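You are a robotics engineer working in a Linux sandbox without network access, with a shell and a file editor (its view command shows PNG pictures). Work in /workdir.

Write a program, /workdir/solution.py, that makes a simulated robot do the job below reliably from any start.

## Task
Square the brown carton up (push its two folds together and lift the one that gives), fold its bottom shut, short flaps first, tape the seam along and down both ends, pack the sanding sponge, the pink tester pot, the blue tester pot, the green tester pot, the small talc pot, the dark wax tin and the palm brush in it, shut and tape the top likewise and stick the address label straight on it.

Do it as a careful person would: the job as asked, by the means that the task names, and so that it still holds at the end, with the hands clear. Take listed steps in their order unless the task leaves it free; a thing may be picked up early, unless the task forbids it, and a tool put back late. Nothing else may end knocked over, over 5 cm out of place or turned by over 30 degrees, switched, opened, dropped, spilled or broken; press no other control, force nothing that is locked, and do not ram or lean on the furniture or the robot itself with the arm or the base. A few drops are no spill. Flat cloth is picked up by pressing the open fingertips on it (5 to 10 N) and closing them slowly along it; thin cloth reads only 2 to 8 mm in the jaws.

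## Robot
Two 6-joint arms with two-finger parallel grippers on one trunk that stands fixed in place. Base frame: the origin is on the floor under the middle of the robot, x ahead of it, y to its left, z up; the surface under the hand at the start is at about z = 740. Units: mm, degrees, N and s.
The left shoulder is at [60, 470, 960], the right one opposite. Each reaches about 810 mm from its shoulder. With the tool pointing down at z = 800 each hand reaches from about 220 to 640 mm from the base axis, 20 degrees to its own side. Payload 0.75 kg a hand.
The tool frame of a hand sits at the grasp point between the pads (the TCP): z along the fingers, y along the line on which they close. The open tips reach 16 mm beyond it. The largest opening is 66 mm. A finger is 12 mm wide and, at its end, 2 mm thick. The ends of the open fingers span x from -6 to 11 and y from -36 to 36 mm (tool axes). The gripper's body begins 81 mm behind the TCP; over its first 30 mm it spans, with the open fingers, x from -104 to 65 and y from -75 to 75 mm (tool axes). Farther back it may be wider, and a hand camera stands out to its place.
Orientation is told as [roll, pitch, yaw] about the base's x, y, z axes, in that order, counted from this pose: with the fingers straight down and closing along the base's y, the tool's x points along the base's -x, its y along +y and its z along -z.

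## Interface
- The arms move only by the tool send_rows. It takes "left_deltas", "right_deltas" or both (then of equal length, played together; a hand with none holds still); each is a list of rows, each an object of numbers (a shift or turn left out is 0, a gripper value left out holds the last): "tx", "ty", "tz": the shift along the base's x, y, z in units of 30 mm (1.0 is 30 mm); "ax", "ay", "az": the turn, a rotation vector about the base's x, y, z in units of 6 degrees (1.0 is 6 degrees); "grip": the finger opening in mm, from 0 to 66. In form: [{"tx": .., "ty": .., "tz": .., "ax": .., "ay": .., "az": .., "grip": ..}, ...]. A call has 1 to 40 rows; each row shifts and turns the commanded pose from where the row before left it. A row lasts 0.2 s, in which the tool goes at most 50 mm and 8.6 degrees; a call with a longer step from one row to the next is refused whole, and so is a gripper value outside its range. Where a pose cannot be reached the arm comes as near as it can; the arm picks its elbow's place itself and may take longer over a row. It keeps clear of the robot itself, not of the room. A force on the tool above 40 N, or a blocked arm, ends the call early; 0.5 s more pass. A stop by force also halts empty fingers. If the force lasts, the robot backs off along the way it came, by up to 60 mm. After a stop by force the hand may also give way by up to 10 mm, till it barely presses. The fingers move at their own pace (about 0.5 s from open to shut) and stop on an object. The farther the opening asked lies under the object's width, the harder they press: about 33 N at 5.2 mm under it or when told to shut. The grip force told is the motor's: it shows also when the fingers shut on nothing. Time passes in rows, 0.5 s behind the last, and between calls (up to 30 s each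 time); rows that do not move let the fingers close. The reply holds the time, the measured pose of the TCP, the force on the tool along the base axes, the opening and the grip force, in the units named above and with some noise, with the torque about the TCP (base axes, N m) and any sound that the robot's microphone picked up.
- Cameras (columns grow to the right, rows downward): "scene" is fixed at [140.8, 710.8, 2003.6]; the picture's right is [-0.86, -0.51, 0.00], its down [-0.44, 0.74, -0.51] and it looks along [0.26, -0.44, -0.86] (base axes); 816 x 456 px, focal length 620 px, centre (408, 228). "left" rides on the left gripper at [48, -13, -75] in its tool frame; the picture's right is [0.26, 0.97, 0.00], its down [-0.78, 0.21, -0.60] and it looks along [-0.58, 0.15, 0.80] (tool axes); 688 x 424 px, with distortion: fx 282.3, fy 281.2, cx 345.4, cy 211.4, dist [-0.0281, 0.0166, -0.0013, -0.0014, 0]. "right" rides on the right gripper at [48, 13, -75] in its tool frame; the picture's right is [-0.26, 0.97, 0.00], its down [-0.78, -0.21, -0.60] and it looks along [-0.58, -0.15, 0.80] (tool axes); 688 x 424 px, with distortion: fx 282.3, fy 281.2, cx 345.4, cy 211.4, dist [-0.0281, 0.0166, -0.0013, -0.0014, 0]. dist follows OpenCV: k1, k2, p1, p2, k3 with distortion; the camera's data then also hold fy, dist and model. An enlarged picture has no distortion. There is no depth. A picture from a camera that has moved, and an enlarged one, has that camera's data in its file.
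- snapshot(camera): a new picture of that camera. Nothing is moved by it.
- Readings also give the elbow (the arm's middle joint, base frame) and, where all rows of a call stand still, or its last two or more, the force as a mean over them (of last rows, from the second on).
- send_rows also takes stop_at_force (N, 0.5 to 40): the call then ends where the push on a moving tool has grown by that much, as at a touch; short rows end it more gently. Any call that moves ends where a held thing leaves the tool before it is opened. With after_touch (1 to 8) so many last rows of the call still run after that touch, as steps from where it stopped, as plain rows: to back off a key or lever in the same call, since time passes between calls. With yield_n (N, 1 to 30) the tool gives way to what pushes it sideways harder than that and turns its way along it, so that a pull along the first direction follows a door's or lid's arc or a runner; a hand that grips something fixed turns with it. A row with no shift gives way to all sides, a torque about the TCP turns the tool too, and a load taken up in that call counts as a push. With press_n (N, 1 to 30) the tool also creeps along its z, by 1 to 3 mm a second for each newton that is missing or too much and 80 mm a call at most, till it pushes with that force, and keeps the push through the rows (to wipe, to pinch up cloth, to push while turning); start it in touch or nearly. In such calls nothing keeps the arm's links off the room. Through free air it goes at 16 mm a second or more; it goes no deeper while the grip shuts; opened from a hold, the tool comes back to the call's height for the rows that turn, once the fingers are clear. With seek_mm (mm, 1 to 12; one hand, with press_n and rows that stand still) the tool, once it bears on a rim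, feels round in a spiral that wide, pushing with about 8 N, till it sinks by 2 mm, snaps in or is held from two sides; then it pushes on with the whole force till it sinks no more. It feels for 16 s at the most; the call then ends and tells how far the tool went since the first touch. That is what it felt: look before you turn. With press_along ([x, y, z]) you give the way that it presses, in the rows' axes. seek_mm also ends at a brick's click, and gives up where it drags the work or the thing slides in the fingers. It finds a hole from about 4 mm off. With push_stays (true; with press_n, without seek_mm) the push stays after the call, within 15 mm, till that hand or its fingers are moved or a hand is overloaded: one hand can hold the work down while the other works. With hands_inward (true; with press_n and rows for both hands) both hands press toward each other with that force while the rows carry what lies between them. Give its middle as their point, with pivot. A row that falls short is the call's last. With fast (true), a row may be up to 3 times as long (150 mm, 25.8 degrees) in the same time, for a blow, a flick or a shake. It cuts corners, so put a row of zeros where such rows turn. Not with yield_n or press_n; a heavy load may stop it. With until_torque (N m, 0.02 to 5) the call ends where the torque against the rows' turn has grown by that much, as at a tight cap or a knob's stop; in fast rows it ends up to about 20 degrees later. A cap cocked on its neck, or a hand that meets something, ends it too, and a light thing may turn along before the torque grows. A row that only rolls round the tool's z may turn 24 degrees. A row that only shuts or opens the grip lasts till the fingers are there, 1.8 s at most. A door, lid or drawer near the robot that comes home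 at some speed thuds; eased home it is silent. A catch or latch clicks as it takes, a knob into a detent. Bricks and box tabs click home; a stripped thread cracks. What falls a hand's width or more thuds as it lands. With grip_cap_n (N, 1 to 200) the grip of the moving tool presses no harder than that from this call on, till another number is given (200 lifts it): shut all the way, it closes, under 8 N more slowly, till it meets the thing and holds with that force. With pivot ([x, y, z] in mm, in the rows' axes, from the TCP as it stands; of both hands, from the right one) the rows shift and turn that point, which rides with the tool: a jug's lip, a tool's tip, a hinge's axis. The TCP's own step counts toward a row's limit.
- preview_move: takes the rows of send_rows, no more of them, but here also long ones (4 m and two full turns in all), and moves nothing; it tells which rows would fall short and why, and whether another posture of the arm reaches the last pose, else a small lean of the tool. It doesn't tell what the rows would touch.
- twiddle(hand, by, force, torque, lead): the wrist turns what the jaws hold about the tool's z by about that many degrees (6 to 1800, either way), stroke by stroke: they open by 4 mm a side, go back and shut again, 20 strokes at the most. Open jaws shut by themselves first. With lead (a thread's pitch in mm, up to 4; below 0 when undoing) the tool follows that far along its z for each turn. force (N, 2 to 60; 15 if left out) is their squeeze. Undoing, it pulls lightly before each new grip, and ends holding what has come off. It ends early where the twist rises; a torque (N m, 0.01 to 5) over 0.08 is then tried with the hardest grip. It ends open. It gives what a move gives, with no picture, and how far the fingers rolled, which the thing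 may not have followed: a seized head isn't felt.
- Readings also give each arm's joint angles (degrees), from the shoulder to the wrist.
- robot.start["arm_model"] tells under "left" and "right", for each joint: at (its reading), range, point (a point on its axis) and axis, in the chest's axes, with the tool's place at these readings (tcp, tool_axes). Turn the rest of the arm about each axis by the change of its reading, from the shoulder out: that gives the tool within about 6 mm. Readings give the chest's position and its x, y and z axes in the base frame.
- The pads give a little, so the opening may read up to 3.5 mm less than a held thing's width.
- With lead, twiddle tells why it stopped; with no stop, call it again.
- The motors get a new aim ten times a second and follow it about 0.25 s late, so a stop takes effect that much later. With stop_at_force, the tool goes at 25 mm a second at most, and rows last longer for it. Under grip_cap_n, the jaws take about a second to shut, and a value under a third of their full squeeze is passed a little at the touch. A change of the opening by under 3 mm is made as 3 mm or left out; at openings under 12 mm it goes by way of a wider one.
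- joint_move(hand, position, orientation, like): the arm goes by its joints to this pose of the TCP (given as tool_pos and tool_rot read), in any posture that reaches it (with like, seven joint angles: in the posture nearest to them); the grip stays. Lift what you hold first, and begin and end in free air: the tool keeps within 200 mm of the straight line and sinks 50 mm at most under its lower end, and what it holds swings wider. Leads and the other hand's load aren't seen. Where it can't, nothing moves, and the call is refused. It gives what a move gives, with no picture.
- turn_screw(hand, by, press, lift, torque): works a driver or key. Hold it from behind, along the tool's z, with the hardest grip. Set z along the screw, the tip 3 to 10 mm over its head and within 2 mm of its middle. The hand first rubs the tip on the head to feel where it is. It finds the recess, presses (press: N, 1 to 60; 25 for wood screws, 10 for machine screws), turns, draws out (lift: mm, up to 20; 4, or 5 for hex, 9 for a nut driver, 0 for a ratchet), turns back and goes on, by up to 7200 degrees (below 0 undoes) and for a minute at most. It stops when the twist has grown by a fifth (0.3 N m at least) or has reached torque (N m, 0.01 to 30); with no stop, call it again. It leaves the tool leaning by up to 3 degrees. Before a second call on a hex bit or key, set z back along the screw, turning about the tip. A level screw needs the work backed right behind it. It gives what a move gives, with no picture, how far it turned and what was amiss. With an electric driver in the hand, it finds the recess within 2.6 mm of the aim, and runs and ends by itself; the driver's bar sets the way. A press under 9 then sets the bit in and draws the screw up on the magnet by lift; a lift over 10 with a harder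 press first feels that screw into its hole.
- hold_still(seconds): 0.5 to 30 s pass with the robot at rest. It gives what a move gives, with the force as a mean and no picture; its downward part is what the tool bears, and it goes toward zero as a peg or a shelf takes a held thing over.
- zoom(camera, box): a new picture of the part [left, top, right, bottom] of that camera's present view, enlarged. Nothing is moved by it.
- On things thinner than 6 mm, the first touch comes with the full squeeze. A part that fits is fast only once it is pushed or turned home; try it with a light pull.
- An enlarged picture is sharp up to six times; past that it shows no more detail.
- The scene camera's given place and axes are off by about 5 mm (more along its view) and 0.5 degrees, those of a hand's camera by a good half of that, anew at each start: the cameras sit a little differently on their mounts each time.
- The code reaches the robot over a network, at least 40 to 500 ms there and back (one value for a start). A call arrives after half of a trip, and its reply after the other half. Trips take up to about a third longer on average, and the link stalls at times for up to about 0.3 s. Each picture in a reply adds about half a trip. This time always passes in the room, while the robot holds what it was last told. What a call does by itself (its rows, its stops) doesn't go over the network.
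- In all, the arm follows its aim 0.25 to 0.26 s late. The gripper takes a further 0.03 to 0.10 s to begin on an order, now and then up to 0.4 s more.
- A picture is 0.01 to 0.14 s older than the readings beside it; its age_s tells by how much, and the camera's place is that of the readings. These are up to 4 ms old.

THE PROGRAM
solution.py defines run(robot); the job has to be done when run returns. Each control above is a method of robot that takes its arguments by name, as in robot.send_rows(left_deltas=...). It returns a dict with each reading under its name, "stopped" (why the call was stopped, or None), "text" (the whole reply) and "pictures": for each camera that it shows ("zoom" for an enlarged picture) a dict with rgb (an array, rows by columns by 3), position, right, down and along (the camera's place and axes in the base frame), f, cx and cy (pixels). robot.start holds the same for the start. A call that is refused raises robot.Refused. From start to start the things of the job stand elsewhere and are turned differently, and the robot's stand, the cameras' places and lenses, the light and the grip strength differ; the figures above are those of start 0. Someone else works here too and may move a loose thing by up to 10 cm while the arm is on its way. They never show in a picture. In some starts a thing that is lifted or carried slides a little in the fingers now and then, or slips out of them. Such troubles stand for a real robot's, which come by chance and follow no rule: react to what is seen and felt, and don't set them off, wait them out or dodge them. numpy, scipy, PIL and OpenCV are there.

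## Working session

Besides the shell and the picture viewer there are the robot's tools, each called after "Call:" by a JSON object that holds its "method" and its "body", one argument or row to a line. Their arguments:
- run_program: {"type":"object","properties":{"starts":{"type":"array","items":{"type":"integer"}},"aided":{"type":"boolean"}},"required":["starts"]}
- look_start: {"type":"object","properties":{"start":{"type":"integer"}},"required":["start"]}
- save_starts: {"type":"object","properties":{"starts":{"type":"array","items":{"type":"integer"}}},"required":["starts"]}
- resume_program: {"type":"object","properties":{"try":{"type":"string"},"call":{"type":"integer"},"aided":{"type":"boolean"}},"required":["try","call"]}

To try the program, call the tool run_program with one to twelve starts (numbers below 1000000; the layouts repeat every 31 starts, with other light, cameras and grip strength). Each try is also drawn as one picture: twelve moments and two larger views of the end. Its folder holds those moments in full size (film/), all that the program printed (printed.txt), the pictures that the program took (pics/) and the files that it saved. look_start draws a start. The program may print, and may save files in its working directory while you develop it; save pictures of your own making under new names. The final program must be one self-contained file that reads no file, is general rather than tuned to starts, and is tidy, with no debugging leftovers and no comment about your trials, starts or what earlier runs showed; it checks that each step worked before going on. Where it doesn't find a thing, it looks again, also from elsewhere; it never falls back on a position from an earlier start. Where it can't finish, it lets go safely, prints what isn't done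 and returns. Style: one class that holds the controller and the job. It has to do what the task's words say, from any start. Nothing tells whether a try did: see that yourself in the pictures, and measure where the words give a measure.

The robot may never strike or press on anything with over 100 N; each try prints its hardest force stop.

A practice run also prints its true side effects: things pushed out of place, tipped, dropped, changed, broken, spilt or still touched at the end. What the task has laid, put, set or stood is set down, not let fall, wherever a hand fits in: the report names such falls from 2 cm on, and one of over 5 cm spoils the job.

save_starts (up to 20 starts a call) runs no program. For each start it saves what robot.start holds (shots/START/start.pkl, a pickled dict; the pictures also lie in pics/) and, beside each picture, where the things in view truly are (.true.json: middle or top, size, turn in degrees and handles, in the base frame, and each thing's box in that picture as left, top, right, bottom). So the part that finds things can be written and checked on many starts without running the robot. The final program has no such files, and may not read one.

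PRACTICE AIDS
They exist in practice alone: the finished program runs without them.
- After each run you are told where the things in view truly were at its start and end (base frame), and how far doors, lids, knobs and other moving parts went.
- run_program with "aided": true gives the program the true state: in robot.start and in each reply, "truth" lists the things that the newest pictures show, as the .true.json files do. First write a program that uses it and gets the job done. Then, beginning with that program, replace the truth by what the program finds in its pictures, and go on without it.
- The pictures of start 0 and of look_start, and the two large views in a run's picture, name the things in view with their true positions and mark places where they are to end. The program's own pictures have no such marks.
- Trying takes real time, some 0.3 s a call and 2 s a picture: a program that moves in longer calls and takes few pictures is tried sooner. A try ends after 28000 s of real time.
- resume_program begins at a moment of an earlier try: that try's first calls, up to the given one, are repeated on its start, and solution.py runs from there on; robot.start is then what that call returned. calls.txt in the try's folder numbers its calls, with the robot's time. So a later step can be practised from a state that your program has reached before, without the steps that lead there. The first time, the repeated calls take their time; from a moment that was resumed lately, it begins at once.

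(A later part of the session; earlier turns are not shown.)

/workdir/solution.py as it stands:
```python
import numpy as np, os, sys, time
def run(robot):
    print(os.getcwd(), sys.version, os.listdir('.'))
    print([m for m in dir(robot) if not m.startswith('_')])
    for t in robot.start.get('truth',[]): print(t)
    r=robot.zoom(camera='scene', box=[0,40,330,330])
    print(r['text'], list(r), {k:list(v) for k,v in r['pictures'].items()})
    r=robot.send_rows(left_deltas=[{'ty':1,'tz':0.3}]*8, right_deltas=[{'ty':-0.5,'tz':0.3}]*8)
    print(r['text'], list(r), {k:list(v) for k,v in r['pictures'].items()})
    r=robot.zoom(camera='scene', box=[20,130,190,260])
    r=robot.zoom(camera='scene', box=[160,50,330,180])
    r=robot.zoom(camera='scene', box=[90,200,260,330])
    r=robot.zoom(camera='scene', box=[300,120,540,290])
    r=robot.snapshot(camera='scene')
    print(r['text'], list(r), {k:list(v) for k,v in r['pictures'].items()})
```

```bash
cd /workdir; ls -R runs | head -60; head -c 1500 runs/002_start9/printed.txt; cat runs/002_start9/calls.txt
```

```text
runs:
002_start9

runs/002_start9:
calls.txt
film
film.png
pics
printed.txt
solution.py

runs/002_start9/film:
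00_0s.png
01_0s.png
02_0s.png
03_3s.png
04_3s.png
05_3s.png
06_3s.png
07_3s.png
08_3s.png
09_4s.png
10_4s.png
11_4s.png

runs/002_start9/pics:
000_left.json
000_left.png
000_right.json
000_right.png
000_scene.json
000_scene.png
001_zoom.json
001_zoom.png
003_zoom.json
003_zoom.png
004_zoom.json
004_zoom.png
005_zoom.json
005_zoom.png
006_zoom.json
006_zoom.png
007_scene.json
007_scene.png
/workdir/runs/002_start9 3.13.15 (main, Aug  5 2026, 12:25:43) [GCC 15.3.0] ['.link', 'solution.py', 'printed.txt', 'pics']
['Refused', 'start']
{'name': 'brown carton', 'centre': [427.0, 141.0, 742.0], 'size': [240.0, 111.0, 4.0], 'yaw': -87.0, 'tilt': 0, 'foot_top_z': [740.0, 743.0]}
{'name': 'sanding sponge', 'centre': [427.0, 377.0, 752.0], 'size': [90.0, 50.0, 25.0], 'yaw': 69.0, 'tilt': 0, 'foot_top_z': [740.0, 765.0]}
{'name': 'brown carton inside', 'top': [377.0, 139.0, 828.0], 'size': [228.0, 158.0], 'yaw': -87.0}
{'name': 'pink tester pot', 'centre': [332.0, 340.0, 762.0], 'size': [44.0, 44.0, 44.0], 'yaw': -96.0, 'tilt': 0, 'foot_top_z': [740.0, 784.0]}
{'name': 'blue tester pot', 'centre': [435.0, 478.0, 762.0], 'size': [44.0, 44.0, 44.0], 'yaw': 137.0, 'tilt': 0, 'foot_top_z': [740.0, 784.0]}
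{'name': 'green tester pot', 'centre': [331.0, 558.0, 762.0], 'size': [44.0, 44.0, 44.0], 'yaw': 155.0, 'tilt': 0, 'foot_top_z': [740.0, 784.0]}
{'name': 'small talc pot', 'centre': [517.0, 519.0, 762.0], 'size': [52.0, 52.0, 44.0], 'yaw': -69.0, 'tilt': 0, 'foot_top_z': [740.0, 784.0]}
{'name': 'dark wax tin', 'centre': [302.0, 414.0, 753.0], 'size': [54.0, 54.0, 26.0], 'yaw': -56.0, 'tilt': 0, 'foot_top_z': [740.0, 766.0]}
{'name': 'palm brush', 'centre': [270.0, 278.0, 761.0], 'size': [38.0, 38.0, 43.0], 'yaw': 70.0, 'tilt': 0, 'foot_top_z': [740.0, 783.0]}
{'name': 'address label', 'centre': [518.0, -369.0, 815.0], 'size': [76.0, 114.0, 0.0], 'yaw': -87.0, 'tilt': 0, 'fo1 0.1 s zoom
2 2.4 s send_rows
3 2.6 s zoom
4 2.8 s zoom
5 3.0 s zoom
6 3.2 s zoom
7 3.4 s snapshot
```

View /workdir/runs/002_start9/pics/003_zoom.png

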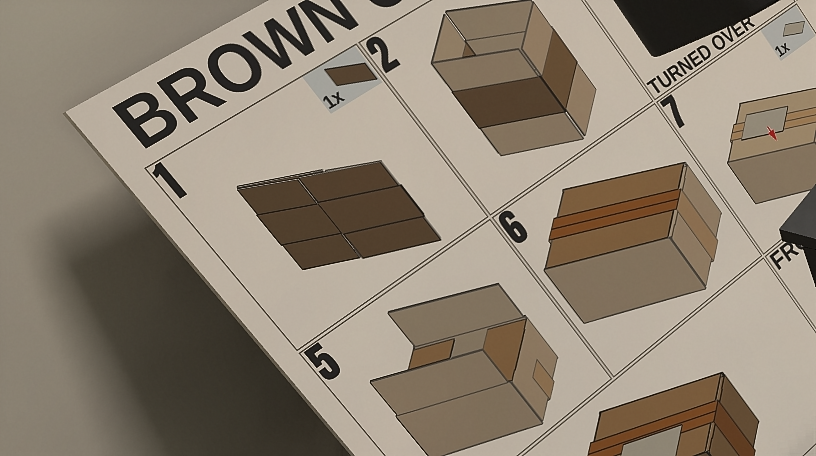

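View /workdir/runs/002_start9/pics/004_zoom.png

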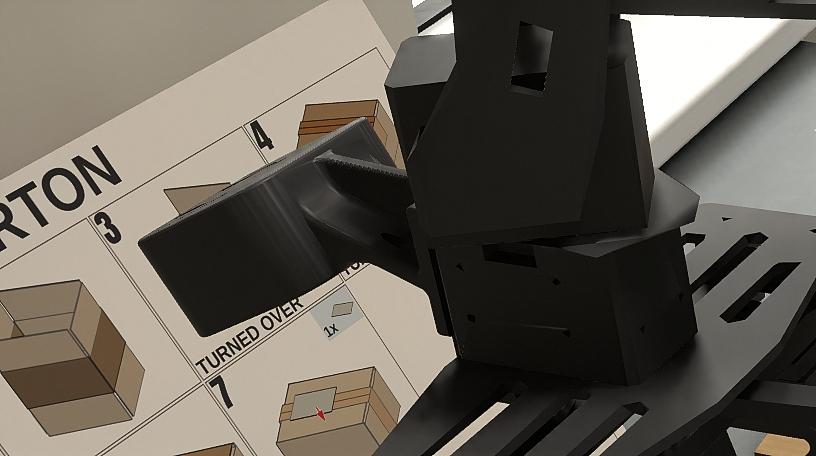

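View /workdir/runs/002_start9/pics/005_zoom.png

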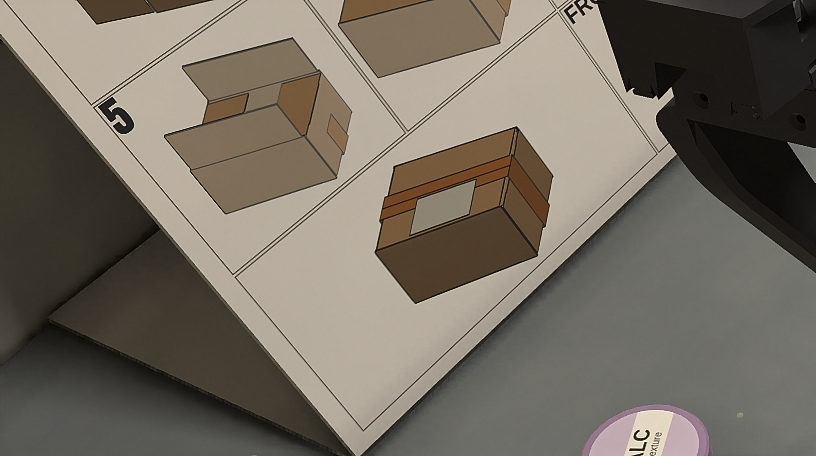

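View /workdir/runs/002_start9/pics/006_zoom.png

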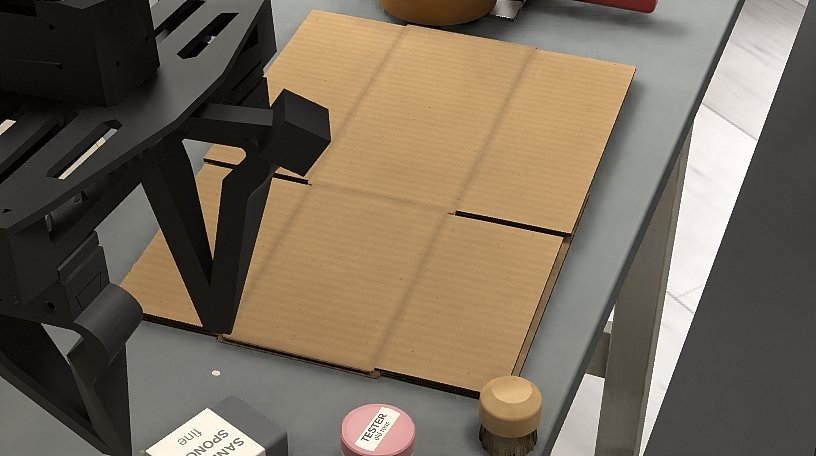

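View /workdir/runs/002_start9/film.png

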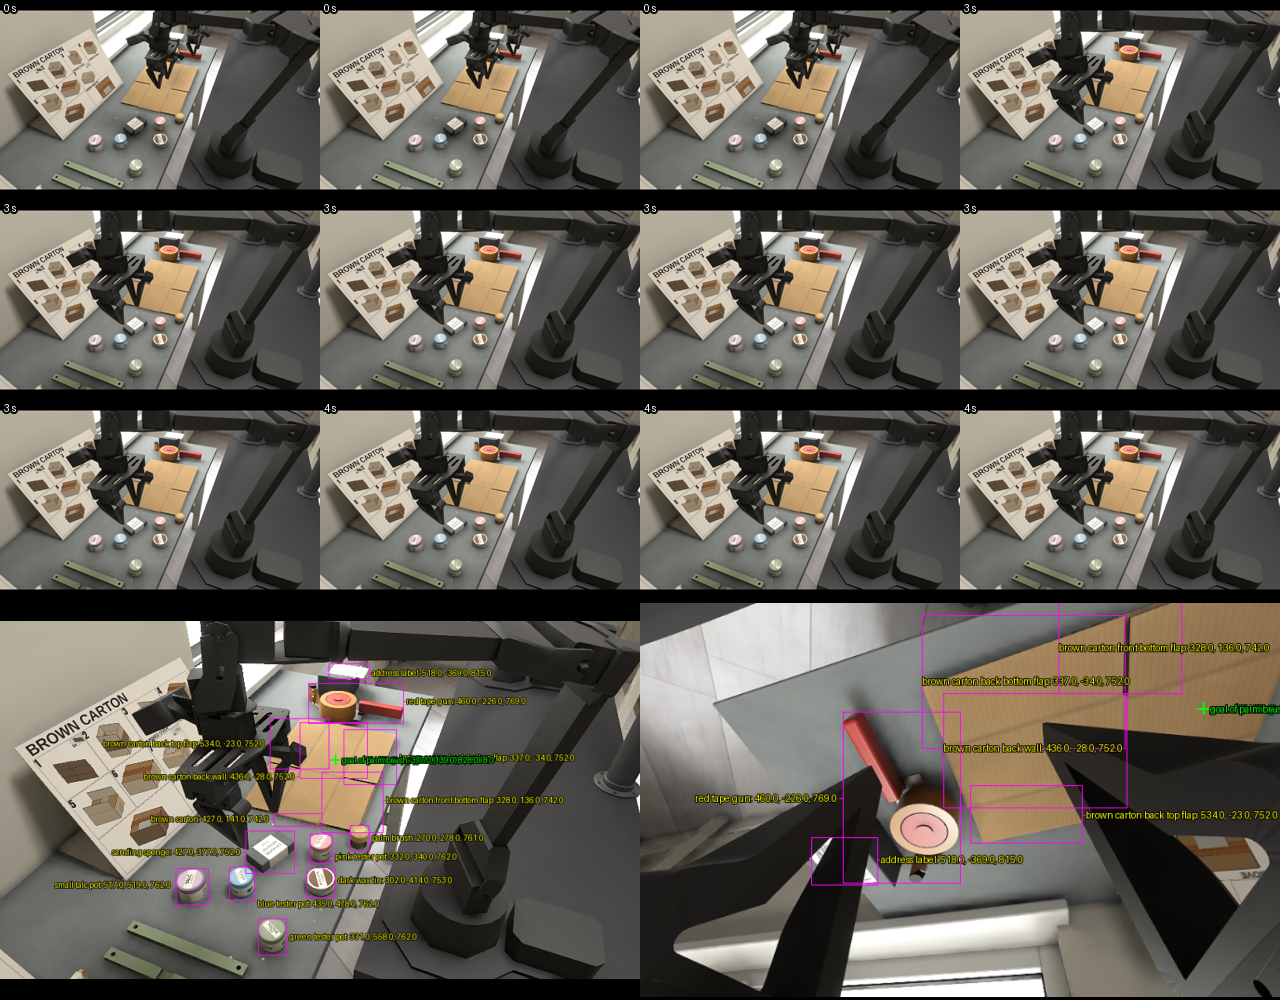

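```bash
cd /workdir; mkdir -p dev; cat > dev/lib0.py <<'EOF'
import numpy as np, pickle, time
from scipy.spatial.transform import Rotation as Rot
R0=np.diag([-1.,1.,-1.])
def rpy2R(r): return Rot.from_euler('xyz',r,degrees=True).as_matrix()@R0
def R2rpy(R): return Rot.from_matrix(R@R0.T).as_euler('xyz',degrees=True)
def rotv(v): return Rot.from_rotvec(np.radians(np.asarray(v,float))).as_matrix()
def frame(z,x):
    z=np.asarray(z,float); z=z/np.linalg.norm(z); x=np.asarray(x,float); x=x-z*(x@z); x/=np.linalg.norm(x)
    return np.column_stack([x,np.cross(z,x),z])
np.set_printoptions(precision=1,suppress=True,linewidth=200)
class X:
    def __init__(s,robot):
        s.r=robot; s.last=robot.start; s.log=[]
        s.cmd={h:s.pose(h) for h in ('left','right')}
        s.truth={}
        s.note(robot.start)
    def note(s,r):
        for t in r.get('truth',[]): s.truth[t['name']]=t
    def pose(s,h): return np.array(s.last[h+'_tool_pos']),rpy2R(s.last[h+'_tool_rot'])
    def rows(s,h,p,R,n,grip=None):
        p0,R0_=s.cmd[h]
        d=(np.asarray(p,float)-p0)/n/30; a=np.degrees(Rot.from_matrix(R@R0_.T).as_rotvec())/n/6
        row=dict(tx=d[0],ty=d[1],tz=d[2],ax=a[0],ay=a[1],az=a[2])
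        if grip is not None: row['grip']=grip
        return [dict(row) for _ in range(n)]
    def go(s,left=None,right=None,step=30,astep=6,pad=0,**kw):
        T={h:t for h,t in (('left',left),('right',right)) if t is not None}
        n=1
        for h,t in T.items():
            p0,Ra=s.cmd[h]
            p=p0 if t[0] is None else np.asarray(t[0],float); R=Ra if t[1] is None else t[1]
            T[h]=(p,R,t[2] if len(t)>2 else None)
            n=max(n,int(np.ceil(np.linalg.norm(p-p0)/step)),int(np.ceil(np.degrees(Rot.from_matrix(R@Ra.T).magnitude())/astep)))
        rows={h:s.rows(h,*t[:2],n,t[2])+[{}]*pad for h,t in T.items()}
        for i in range(0,n+pad,40):
            r=s.r.send_rows(**{h+'_deltas':v[i:i+40] for h,v in rows.items()},**kw)
            s.last=r; s.note(r)
            if r['stopped']: break
        for h,t in T.items():
            s.cmd[h]=t[:2]
            p,R=s.pose(h)
            print(f"t={r['time_s']} {h} cmd",t[0],R2rpy(t[1]),'err',p-t[0],np.degrees(Rot.from_matrix(R@t[1].T).as_rotvec()),'F',r[h+'_contact_force'],'gap',r[h+'_finger_gap'],'q',r[h+'_joint angles'],r['stopped'] or '')
            if r['stopped']: s.cmd[h]=(p,R)
        if r['stopped']: print(r['text'])
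        return r
    def snap(s,c):
        r=s.r.snapshot(camera=c); s.note(r); return r
    def zoom_at(s,c,P,half):
        cam=s.snapcam(c); d=np.asarray(P,float)-cam['position']; z=d@cam['along']
        u=cam['cx']+cam['f']*(d@cam['right'])/z; v=cam['cy']+cam['f']*(d@cam['down'])/z
        H,W=cam['rgb'].shape[:2]; hw=half*cam['f']/z*W/H; hh=hw*H/W
        u=np.clip(u,hw,W-hw); v=np.clip(v,hh,H-hh)
        r=s.r.zoom(camera=c,box=[int(max(0,u-hw)),int(max(0,v-hh)),int(min(W,u+hw)),int(min(H,v+hh))]); s.note(r); return r
    def snapcam(s,c):
        if c=='scene' and 'scene' in s.r.start['pictures']: return s.r.start['pictures']['scene']
        return s.snap(c)['pictures'][c]
EOF
cat > dev/e1.py <<'EOF'
def run(robot):
    x=X(robot)
    lab=np.array(x.truth['address label']['centre'])
    x.go(left=([300,500,1100],rpy2R([0,0,0])),right=([330,-600,1100],rpy2R([0,0,0])))
    x.go(right=(None,None))
    x.go(right=(None,None))
    x.snap('scene')
    x.zoom_at('scene',lab+[-30,140,-50],130)
    x.zoom_at('scene',lab,90)
    x.zoom_at('scene',lab+[200,560,100],200)
    print(x.truth.get('red tape gun'))
    g=lab+[-40,140,-45]
    # hand views
    for yaw,pitch,dist in ((0,30,130),(0,0,130),(70,0,130),(-60,0,130)):
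        R=rpy2R([0,pitch,yaw]); cam=R@np.array([48,13,-75]); al=R@np.array([-0.58,-0.15,0.80])
        up=R@np.array([0.78,0.21,0.6])
        d=al+0.35*up; d/=np.linalg.norm(d)
        p=g-d*(dist+130)-cam
        x.go(right=(p,R)); x.snap('right')
        x.r.zoom(camera='right',box=[150,0,538,240])
    print(x.truth.get('red tape gun'))
EOF
cat dev/lib0.py dev/e1.py > solution.py
```

```text
(no output)
```

Call:
{"method": "run_program", "body": {
  "starts": [3],
  "aided": true
}}

```text
start 3: the program ran to its end; ended at 27 s after 19 calls; force stops 0; side effects: none; picture: runs/003_start3/film.png
truly, at the start (base frame, mm): brown carton middle [418.0, 109.0, 742.0], turned -86.0 degrees; sanding sponge middle [488.0, 319.0, 752.0], turned -6.0 degrees; brown carton inside top [369.0, 105.0, 828.0], turned -86.0 degrees; pink tester pot middle [324.0, 516.0, 762.0], turned 64.0 degrees; blue tester pot middle [363.0, 295.0, 762.0], turned 177.0 degrees; green tester pot middle [240.0, 81.0, 762.0], turned 88.0 degrees; small talc pot middle [275.0, 312.0, 762.0], turned -33.0 degrees; dark wax tin middle [332.0, 414.0, 753.0], turned -13.0 degrees; palm brush middle [534.0, 476.0, 761.0], turned 103.0 degrees; address label middle [471.0, -411.0, 815.0], turned -90.0 degrees; brown carton back bottom flap middle [333.0, -68.0, 752.0], turned to 0.0 degrees (shut 90.0, open 0.0); brown carton back wall middle [431.0, -60.0, 752.0], turned to 178.0 degrees (shut 90.0, open 0.0); brown carton front bottom flap middle [320.0, 102.0, 742.0], turned to 0.0 degrees (shut 90.0, open 0.0); brown carton left bottom flap middle [321.0, 137.0, 749.0], turned to 0.0 degrees (shut 90.0, open 0.0); brown carton left wall middle [415.0, 144.0,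 749.0], turned to 2.0 degrees (shut 90.0, open 0.0); brown carton back top flap middle [530.0, -53.0, 752.0], turned to 0.0 degrees (shut 90.0, open 0.0)
truly, at the end (base frame, mm): brown carton middle [418.0, 109.0, 742.0], turned -86.0 degrees; sanding sponge middle [488.0, 319.0, 752.0], turned -6.0 degrees; brown carton inside top [369.0, 105.0, 828.0], turned -86.0 degrees; pink tester pot middle [324.0, 516.0, 762.0], turned 64.0 degrees; blue tester pot middle [363.0, 295.0, 762.0], turned 177.0 degrees; green tester pot middle [240.0, 81.0, 762.0], turned 88.0 degrees; small talc pot middle [275.0, 312.0, 762.0], turned -33.0 degrees; dark wax tin middle [332.0, 414.0, 753.0], turned -13.0 degrees; palm brush middle [534.0, 476.0, 761.0], turned 103.0 degrees; address label middle [471.0, -411.0, 815.0], turned -90.0 degrees; red tape gun middle [410.0, -276.0, 769.0], turned 2.0 degrees; label feeder middle [497.0, -412.0, 777.0], turned -90.0 degrees; brown carton back wall middle [431.0, -60.0, 752.0], turned to 178.0 degrees (shut 90.0, open 0.0); brown carton back bottom flap middle [333.0, -68.0, 752.0], turned to 0.0 degrees (shut 90.0, open 0.0); brown carton right top flap middle [529.0, -88.0, 745.0], turned to -0.0 degrees (shut 90.0, open 0.0); brown carton back top flap middle [530.0, -53.0, 752.0], turned to 0.0 degrees (shut 90.0, open 0.0)
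truly, parts that move: brown carton back bottom flap turns from 90 (shut) to 0 (open) degrees: 0 at the start, 0 to 0 on the way, 0 at the end; brown carton back wall turns from 90 (shut) to 0 (open) degrees: 178 at the start, 178 to 178 on the way, 178 at the end; brown carton front bottom flap turns from 90 (shut) to 0 (open) degrees: 0 at the start, 0 to 0 on the way, 0 at the end; brown carton left bottom flap turns from 90 (shut) to 0 (open) degrees: 0 at the start, 0 to 0 on the way, 0 at the end; brown carton left wall turns from 90 (shut) to 0 (open) degrees: 2 at the start, 2 to 2 on the way, 2 at the end; brown carton back top flap turns from 90 (shut) to 0 (open) degrees: 0 at the start, 0 to 0 on the way, 0 at the end; brown carton right wall turns from 90 (shut) to 0 (open) degrees: 2 at the start, 2 to 2 on the way, 2 at the end; brown carton right bottom flap turns from 90 (shut) to 0 (open) degrees: -0 at the start, -0 to -0 on the way, -0 at the end
t=5.1 left cmd [ 300.  500. 1100.] [0. 0. 0.] err [ 0.8 -2.  -4.5] [-0.2  0.8 -0.2] F [1.3, -0.2, -3.9] gap 66.0 q [-6.7, -21.1, 0.0, 104.6, 0.1, 97.4, -6.9] 
t=5.1 right cmd [ 330. -600. 1100.] [0. 0. 0.] err [-2.5  1.8  9.8] [ 1.3  0.2 -0.1] F [-6.7, 3.0, -6.3] gap 66.0 q [-26.3, -10.7, 0.0, 92.3, 1.0, 99.2, -26.1] 
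t=6.1 right cmd [ 330. -600. 1100.] [0. 0. 0.] err [-2.2  1.7 10.2] [ 1.3  0.2 -0. ] F [-6.3, 3.0, -5.4] gap 66.0 q [-26.3, -10.7, 0.0, 92.2, 1.1, 99.3, -26.2] 
t=7.1 right cmd [ 330. -600. 1100.] [0. 0. 0.] err [-1.9  1.8 10.5] [ 1.3  0.2 -0. ] F [-4.9, 2.9, -5.2] gap 66.0 q [-26.3, -10.7, 0.0, 92.2, 1.1, 99.3, -26.2] 
None
t=12.5 right cmd [ 493.8 -265.2  933.6] [ 0. 30.  0.] err [-2.1 -2.3  5.1] [ 0.5 -0.  -0.7] F [-15.6, -5.2, -2.4] gap 66.0 q [20.6, 50.0, 0.0, 39.1, 12.5, 118.5, 24.4] 
t=15.2 right cmd [ 403.6 -265.2  943.1] [0. 0. 0.] err [-0.5  0.9  2.2] [ 0.8  0.9 -0.2] F [8.5, 4.9, 0.5] gap 66.0 q [30.4, 11.4, 0.0, 97.5, 1.2, 71.5, 30.1] 
t=19.4 right cmd [ 416.2 -294.8  943.1] [ 0.  0. 70.] err [-3.6 -0.8  3. ] [ 0.4  2.4 -0.1] F [-1.5, -0.7, -3.1] gap 66.0 q [25.6, 11.2, 0.0, 97.7, 1.4, 73.1, -44.8] 
t=25.6 right cmd [ 422.3 -244.4  943.1] [  0.   0. -60.] err [-2.5 -2.2  6.6] [-0.4 -0.5  0. ] F [-6.7, -4.4, -1.1] gap 66.0 q [32.1, 15.0, 0.0, 91.5, -0.6, 73.4, 92.2] 
{'name': 'red tape gun', 'centre': [410.0, -276.0, 769.0], 'size': [307.0, 125.0, 58.0], 'yaw': 2.0, 'tilt': 0, 'foot_top_z': [740.0, 798.0], 'handles': [[318.0, -297.0, 769.0]]}
```

```bash
cd /workdir; cat > dev/mont.py <<'EOF'
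import sys
from PIL import Image, ImageDraw
def mont(files,out,cols=2,w=None):
    ims=[Image.open(f).convert('RGB') for f in files]
    if w: ims=[i.resize((w,int(i.height*w/i.width)),Image.LANCZOS) for i in ims]
    W=max(i.width for i in ims); H=max(i.height for i in ims)
    rows=(len(ims)+cols-1)//cols
    M=Image.new('RGB',(W*cols,H*rows))
    d=ImageDraw.Draw(M)
    for k,i in enumerate(ims):
        M.paste(i,((k%cols)*W,(k//cols)*H)); 
        d.rectangle([(k%cols)*W,(k//cols)*H,(k%cols)*W+100,(k//cols)*H+12],fill=(0,0,0))
        d.text(((k%cols)*W+2,(k//cols)*H),files[k].split('/')[-1],fill=(255,255,0))
    M.save(out)
if __name__=='__main__':
    a=sys.argv[1:]; cols=2; w=None
    while a[0].startswith('-'):
        if a[0]=='-c': cols=int(a[1])
        if a[0]=='-w': w=int(a[1])
        a=a[2:]
    mont(a,'/workdir/tmp/m.png',cols,w)
EOF
ls runs/003_start3/pics/*.png; python3 dev/mont.py runs/003_start3/pics/00[4-7]*.png
```

```text
runs/003_start3/pics/000_left.png
runs/003_start3/pics/000_right.png
runs/003_start3/pics/000_scene.png
runs/003_start3/pics/005_scene.png
runs/003_start3/pics/006_zoom.png
runs/003_start3/pics/007_zoom.png
runs/003_start3/pics/008_zoom.png
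runs/003_start3/pics/011_right.png
runs/003_start3/pics/012_zoom.png
runs/003_start3/pics/014_right.png
runs/003_start3/pics/015_zoom.png
runs/003_start3/pics/018_right.png
runs/003_start3/pics/019_zoom.png
runs/003_start3/pics/022_right.png
runs/003_start3/pics/023_zoom.png
```

View /workdir/tmp/m.png

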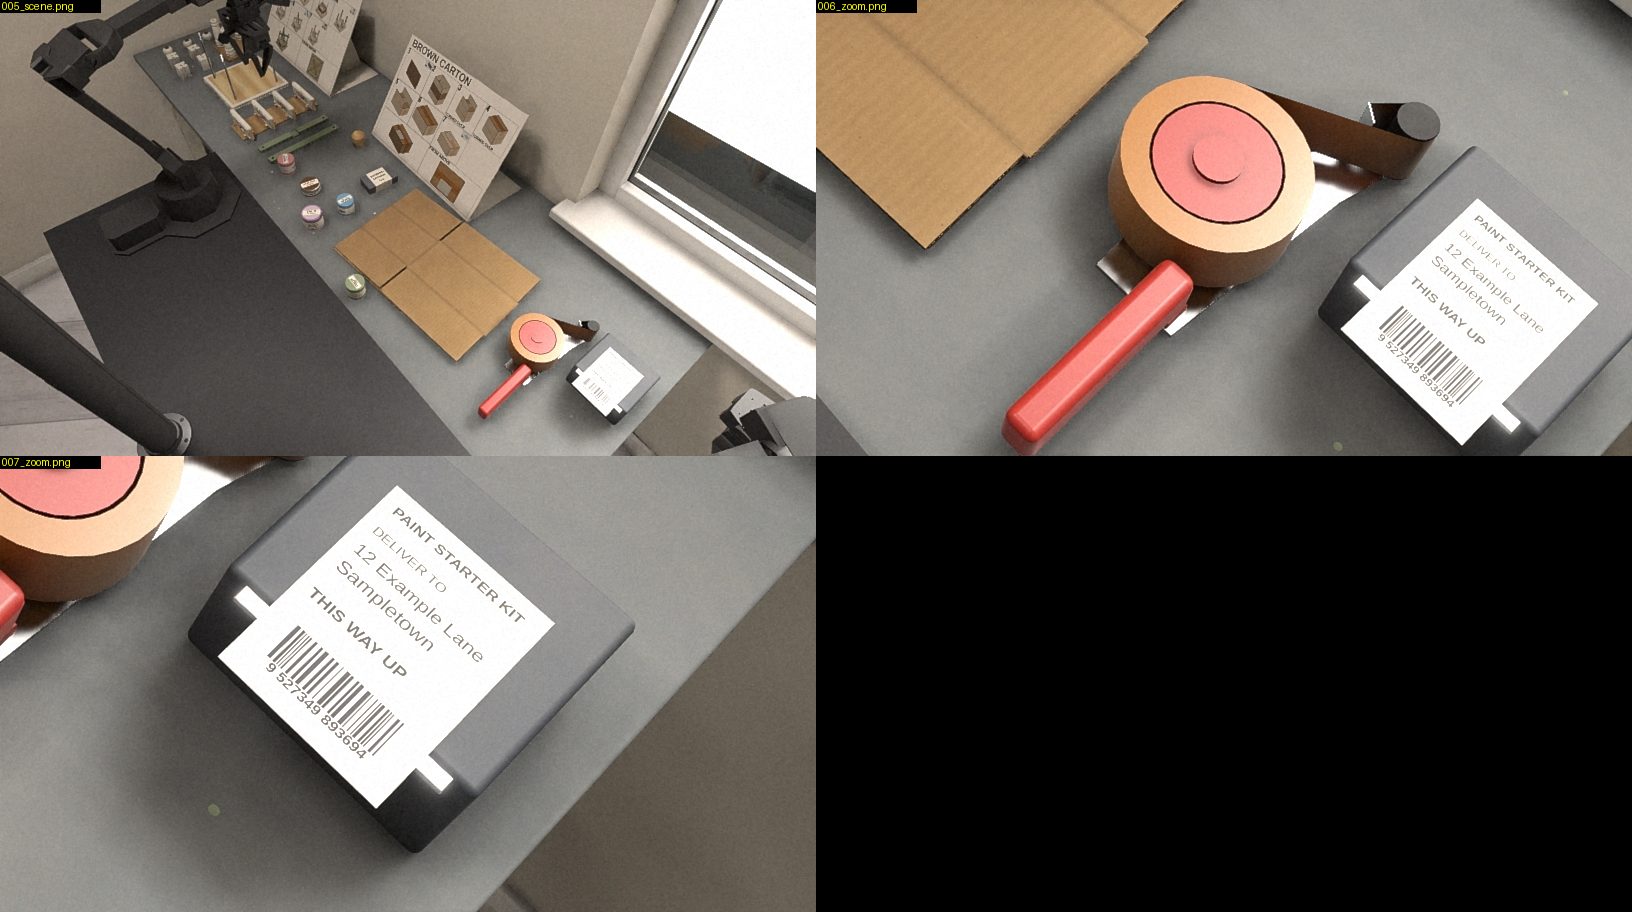

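```bash
cd /workdir; python3 dev/mont.py runs/003_start3/pics/{008,011,012,014,015,018,019,022}*.png
```

```text
(no output)
```

View /workdir/tmp/m.png

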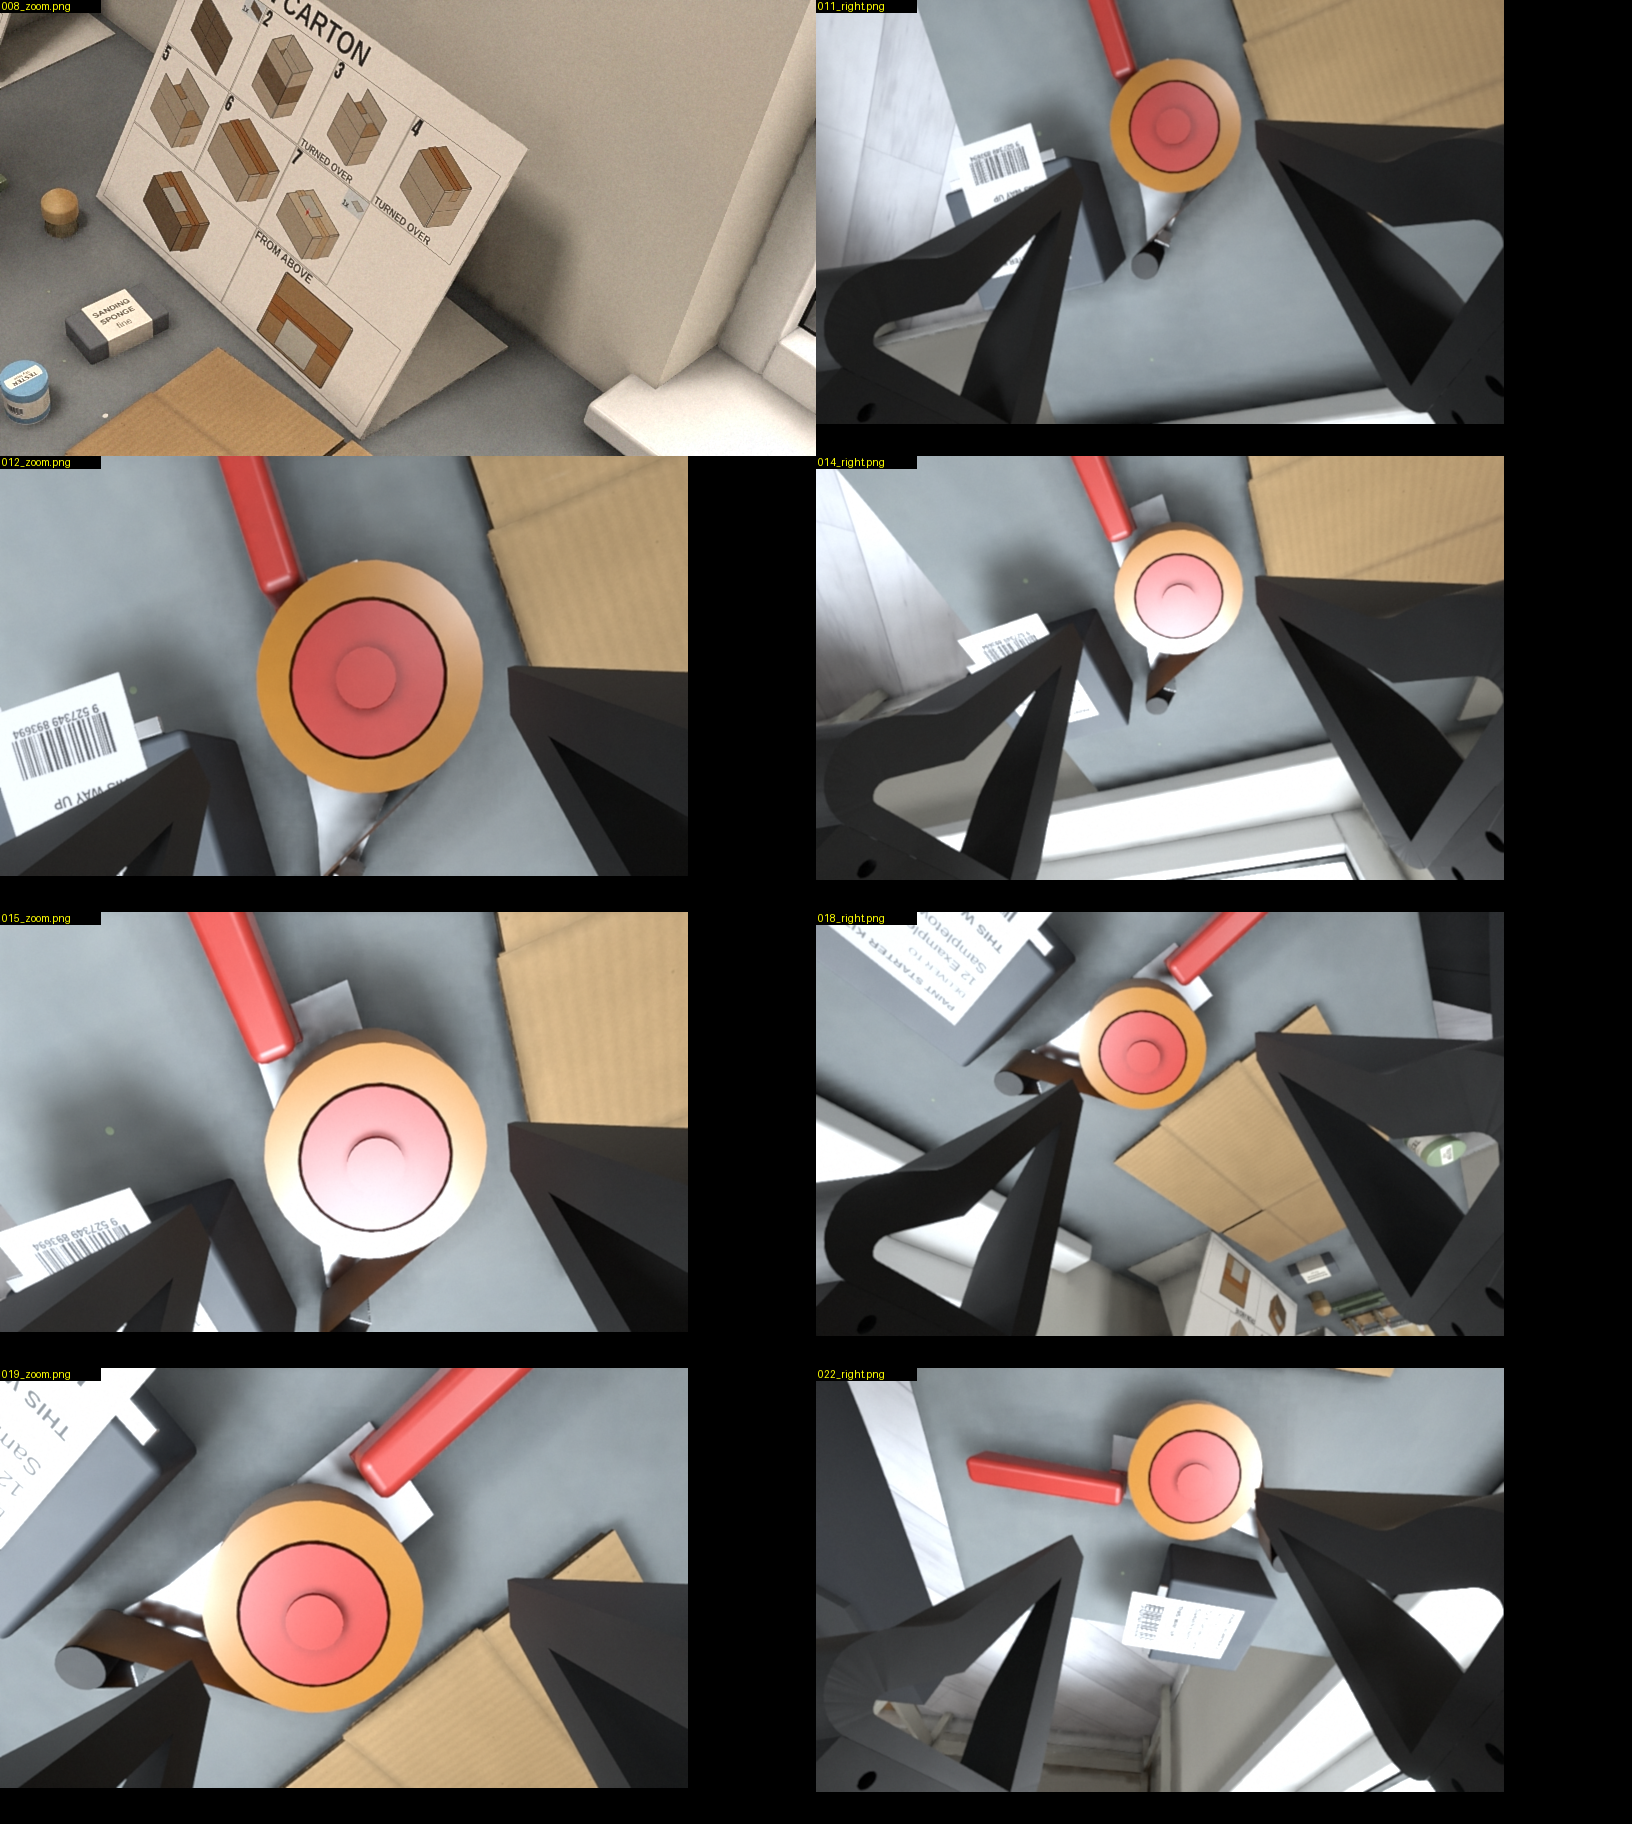

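```bash
cd /workdir; cat >> dev/lib0.py <<'EOF'
def lookpose(h,g,yaw,pitch,dist,roll=0):
    s=13 if h=='right' else -13
    R=rpy2R([roll,pitch,yaw]); cam=R@np.array([48,s,-75]); al=R@np.array([-0.58,-0.15*np.sign(s),0.80])
    up=R@np.array([0.78,0.21*np.sign(s),0.6])
    d=al+0.35*up; d/=np.linalg.norm(d)
    return np.asarray(g,float)-d*dist-cam,R
EOF
cat > dev/e1.py <<'EOF'
def run(robot):
    x=X(robot)
    lab=np.array(x.truth['address label']['centre'])
    x.go(left=([300,500,1100],rpy2R([0,0,0])),right=([330,-400,1100],rpy2R([0,0,0])))
    g=np.array([548,-318,770.])
    x.zoom_at('scene',g,45)
    for yaw,pitch,dist in ((-90,0,170),(-130,0,170),(90,0,170),(0,35,170)):
        p,R=lookpose('right',g,yaw,pitch,dist)
        x.go(right=(p+[0,0,60],R)); x.go(right=(p,R))
        x.zoom_at('right',g,50)
        x.go(right=(p+[0,0,60],R));
    g=np.array([700,150,850.])
    p,R=lookpose('left',g,0,-40,330)
    x.go(left=(p,R)); x.zoom_at('left',g,170)
EOF
cat dev/lib0.py dev/e1.py > solution.py
```

```text
(no output)
```

Call:
{"method": "run_program", "body": {
  "starts": [3],
  "aided": true
}}

```text
start 3: the program ran to its end; ended at 32 s after 25 calls; force stops 0; side effects: none; picture: runs/004_start3/film.png
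truly, at the start (base frame, mm): brown carton middle [418.0, 109.0, 742.0], turned -86.0 degrees; sanding sponge middle [488.0, 319.0, 752.0], turned -6.0 degrees; brown carton inside top [369.0, 105.0, 828.0], turned -86.0 degrees; pink tester pot middle [324.0, 516.0, 762.0], turned 64.0 degrees; blue tester pot middle [363.0, 295.0, 762.0], turned 177.0 degrees; green tester pot middle [240.0, 81.0, 762.0], turned 88.0 degrees; small talc pot middle [275.0, 312.0, 762.0], turned -33.0 degrees; dark wax tin middle [332.0, 414.0, 753.0], turned -13.0 degrees; palm brush middle [534.0, 476.0, 761.0], turned 103.0 degrees; address label middle [471.0, -411.0, 815.0], turned -90.0 degrees; brown carton back bottom flap middle [333.0, -68.0, 752.0], turned to 0.0 degrees (shut 90.0, open 0.0); brown carton back wall middle [431.0, -60.0, 752.0], turned to 178.0 degrees (shut 90.0, open 0.0); brown carton front bottom flap middle [320.0, 102.0, 742.0], turned to 0.0 degrees (shut 90.0, open 0.0); brown carton left bottom flap middle [321.0, 137.0, 749.0], turned to 0.0 degrees (shut 90.0, open 0.0); brown carton left wall middle [415.0, 144.0, 749.0], turned to 2.0 degrees (shut 90.0, open 0.0); brown carton back top flap middle [530.0, -53.0, 752.0], turned to 0.0 degrees (shut 90.0, open 0.0)
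truly, at the end (base frame, mm): sanding sponge middle [488.0, 319.0, 752.0], turned -6.0 degrees; brown carton inside top [369.0, 105.0, 828.0], turned -86.0 degrees; pink tester pot middle [324.0, 516.0, 762.0], turned 64.0 degrees; blue tester pot middle [363.0, 295.0, 762.0], turned 177.0 degrees; green tester pot middle [240.0, 81.0, 762.0], turned 88.0 degrees; small talc pot middle [275.0, 312.0, 762.0], turned -33.0 degrees; dark wax tin middle [332.0, 414.0, 753.0], turned -13.0 degrees; palm brush middle [534.0, 476.0, 761.0], turned 103.0 degrees; address label middle [471.0, -411.0, 815.0], turned -90.0 degrees; label feeder middle [497.0, -412.0, 777.0], turned -90.0 degrees; red tape gun middle [410.0, -276.0, 769.0], turned 2.0 degrees; brown carton left top flap middle [510.0, 152.0, 749.0], turned to 0.0 degrees (shut 90.0, open 0.0); brown carton front top flap middle [517.0, 117.0, 742.0], turned to 0.0 degrees (shut 90.0, open 0.0); brown carton left wall middle [415.0, 144.0, 749.0], turned to 2.0 degrees (shut 90.0, open 0.0); carton leaflet middle [677.0, 275.0, 873.0], turned -92.0 degrees; brown carton right top flap middle [529.0, -88.0, 745.0], turned to -0.0 degrees (shut 90.0, open 0.0)
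truly, parts that move: brown carton back bottom flap turns from 90 (shut) to 0 (open) degrees: 0 at the start, 0 to 0 on the way, 0 at the end; brown carton back wall turns from 90 (shut) to 0 (open) degrees: 178 at the start, 178 to 178 on the way, 178 at the end; brown carton front bottom flap turns from 90 (shut) to 0 (open) degrees: 0 at the start, 0 to 0 on the way, 0 at the end; brown carton left bottom flap turns from 90 (shut) to 0 (open) degrees: 0 at the start, 0 to 0 on the way, 0 at the end; brown carton left wall turns from 90 (shut) to 0 (open) degrees: 2 at the start, 2 to 2 on the way, 2 at the end; brown carton back top flap turns from 90 (shut) to 0 (open) degrees: 0 at the start, 0 to 0 on the way, 0 at the end; brown carton right top flap turns from 90 (shut) to 0 (open) degrees: -0 at the start, -0 to -0 on the way, -0 at the end; brown carton right wall turns from 90 (shut) to 0 (open) degrees: 2 at the start, 2 to 2 on the way, 2 at the end
0.] err [ 0.5 -1.7 -4.1] [-0.2  0.7 -0.2] F [1.1, -1.2, -3.8] gap 66.0 q [-6.8, -21.3, 0.0, 104.7, 0.1, 97.4, -7.0] 
t=3.7 right cmd [ 330. -400. 1100.] [0. 0. 0.] err [3.2 1.9 6.2] [ 0.9  0.4 -0. ] F [3.9, 0.3, 0.5] gap 66.0 q [14.0, -13.9, 0.0, 96.2, 1.0, 97.9, 14.1] 
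t=8.0 right cmd [ 547.3 -316.7  917.2] [  0.   0. -90.] err [-4.6 -0.4  2.6] [-1.1 -0.3  0.2] F [-12.4, -4.7, -1.5] gap 66.0 q [18.0, 32.8, 0.0, 68.8, -1.1, 78.4, 107.9] 
t=9.2 right cmd [ 547.3 -316.7  857.2] [  0.   0. -90.] err [-1.3  1.   9.3] [-0.8 -0.7  0.1] F [2.5, 0.7, 3.4] gap 66.0 q [18.0, 36.4, 0.0, 73.1, -1.0, 70.1, 108.2] 
t=11.3 right cmd [ 547.3 -316.7  917.2] [  0.   0. -90.] err [-4.  -0.  -9.3] [-1.5  1.3 -0. ] F [1.2, 0.8, -4.9] gap 66.0 q [18.0, 34.8, 0.0, 67.7, -1.0, 79.1, 108.2] 
t=13.6 right cmd [ 548.3 -316.5  917.2] [   0.    0. -130.] err [-4.2 -1.1 -2.8] [-2.1  1.4  0.1] F [-5.5, -2.4, -3.9] gap 66.0 q [18.1, 34.7, 0.0, 66.6, -1.6, 80.6, 148.2] 
t=14.8 right cmd [ 548.3 -316.5  857.2] [   0.    0. -130.] err [-0.8  0.3 10.3] [-1.6  0.1  0. ] F [1.8, 0.3, 3.6] gap 66.0 q [18.1, 37.2, 0.0, 71.4, -1.6, 72.0, 148.5] 
t=17.0 right cmd [ 548.3 -316.5  917.2] [   0.    0. -130.] err [ -5.2  -1.  -10.8] [-2.3  2.1 -0.1] F [-0.3, 0.3, -5.0] gap 66.0 q [18.1, 35.5, 0.0, 66.8, -1.6, 80.4, 148.5] 
t=18.9 right cmd [ 548.7 -319.3  917.2] [ 0.  0. 90.] err [-3.9  1.2 -4.1] [  0.7   3.2 112.8] F [-1.1, 0.4, -3.4] gap 66.0 q [17.9, 35.4, 0.0, 65.7, -1.3, 81.4, 175.3] 
t=20.2 right cmd [ 548.7 -319.3  857.2] [ 0.  0. 90.] err [-0.7  1.9  8.2] [ -0.4   1.8 112.7] F [2.7, 0.7, 4.0] gap 66.0 q [17.8, 37.7, 0.0, 71.0, -1.2, 72.3, 175.4] 
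t=22.2 right cmd [ 548.7 -319.3  917.2] [ 0.  0. 90.] err [ -2.4   1.7 -11.2] [  1.4   3.8 112.7] F [0.8, 0.1, -4.8] gap 66.0 q [17.8, 36.6, 0.0, 64.8, -1.1, 81.7, 175.2] 
t=23.3 right cmd [ 597.  -318.7  902.2] [ 0. 35.  0.] err [-50.    1.    8.8] [ -51.9  -11.2 -149.7] F [-3.6, -0.6, -4.2] gap 66.0 q [17.7, 36.6, 0.0, 63.9, -0.9, 82.7, 175.2] 
t=24.5 right cmd [ 597.  -318.7  842.2] [ 0. 35.  0.] err [-48.    1.8  24.9] [ -49.4  -11.  -150.4] F [1.6, 0.7, 2.7] gap 66.0 q [17.7, 38.1, 0.0, 69.9, -0.9, 73.4, 175.3] 
t=26.7 right cmd [ 597.  -318.7  902.2] [ 0. 35.  0.] err [-51.9   0.6   3.4] [ -52.2  -11.2 -149.7] F [0.0, 0.8, -4.9] gap 66.0 q [17.7, 36.5, 0.0, 65.1, -0.9, 81.9, 175.3] 
t=30.5 left cmd [ 509.2  139.1 1003.1] [  0. -40.   0.] err [-4.  -0.1 -8. ] [0.8 0.4 0.3] F [-5.6, 6.5, 0.0] gap 66.0 q [46.4, 22.2, 0.0, 80.6, -35.6, 54.0, 61.9]
```

```bash
cd /workdir; python3 dev/mont.py runs/004_start3/pics/*zoom.png
```

```text
(no output)
```

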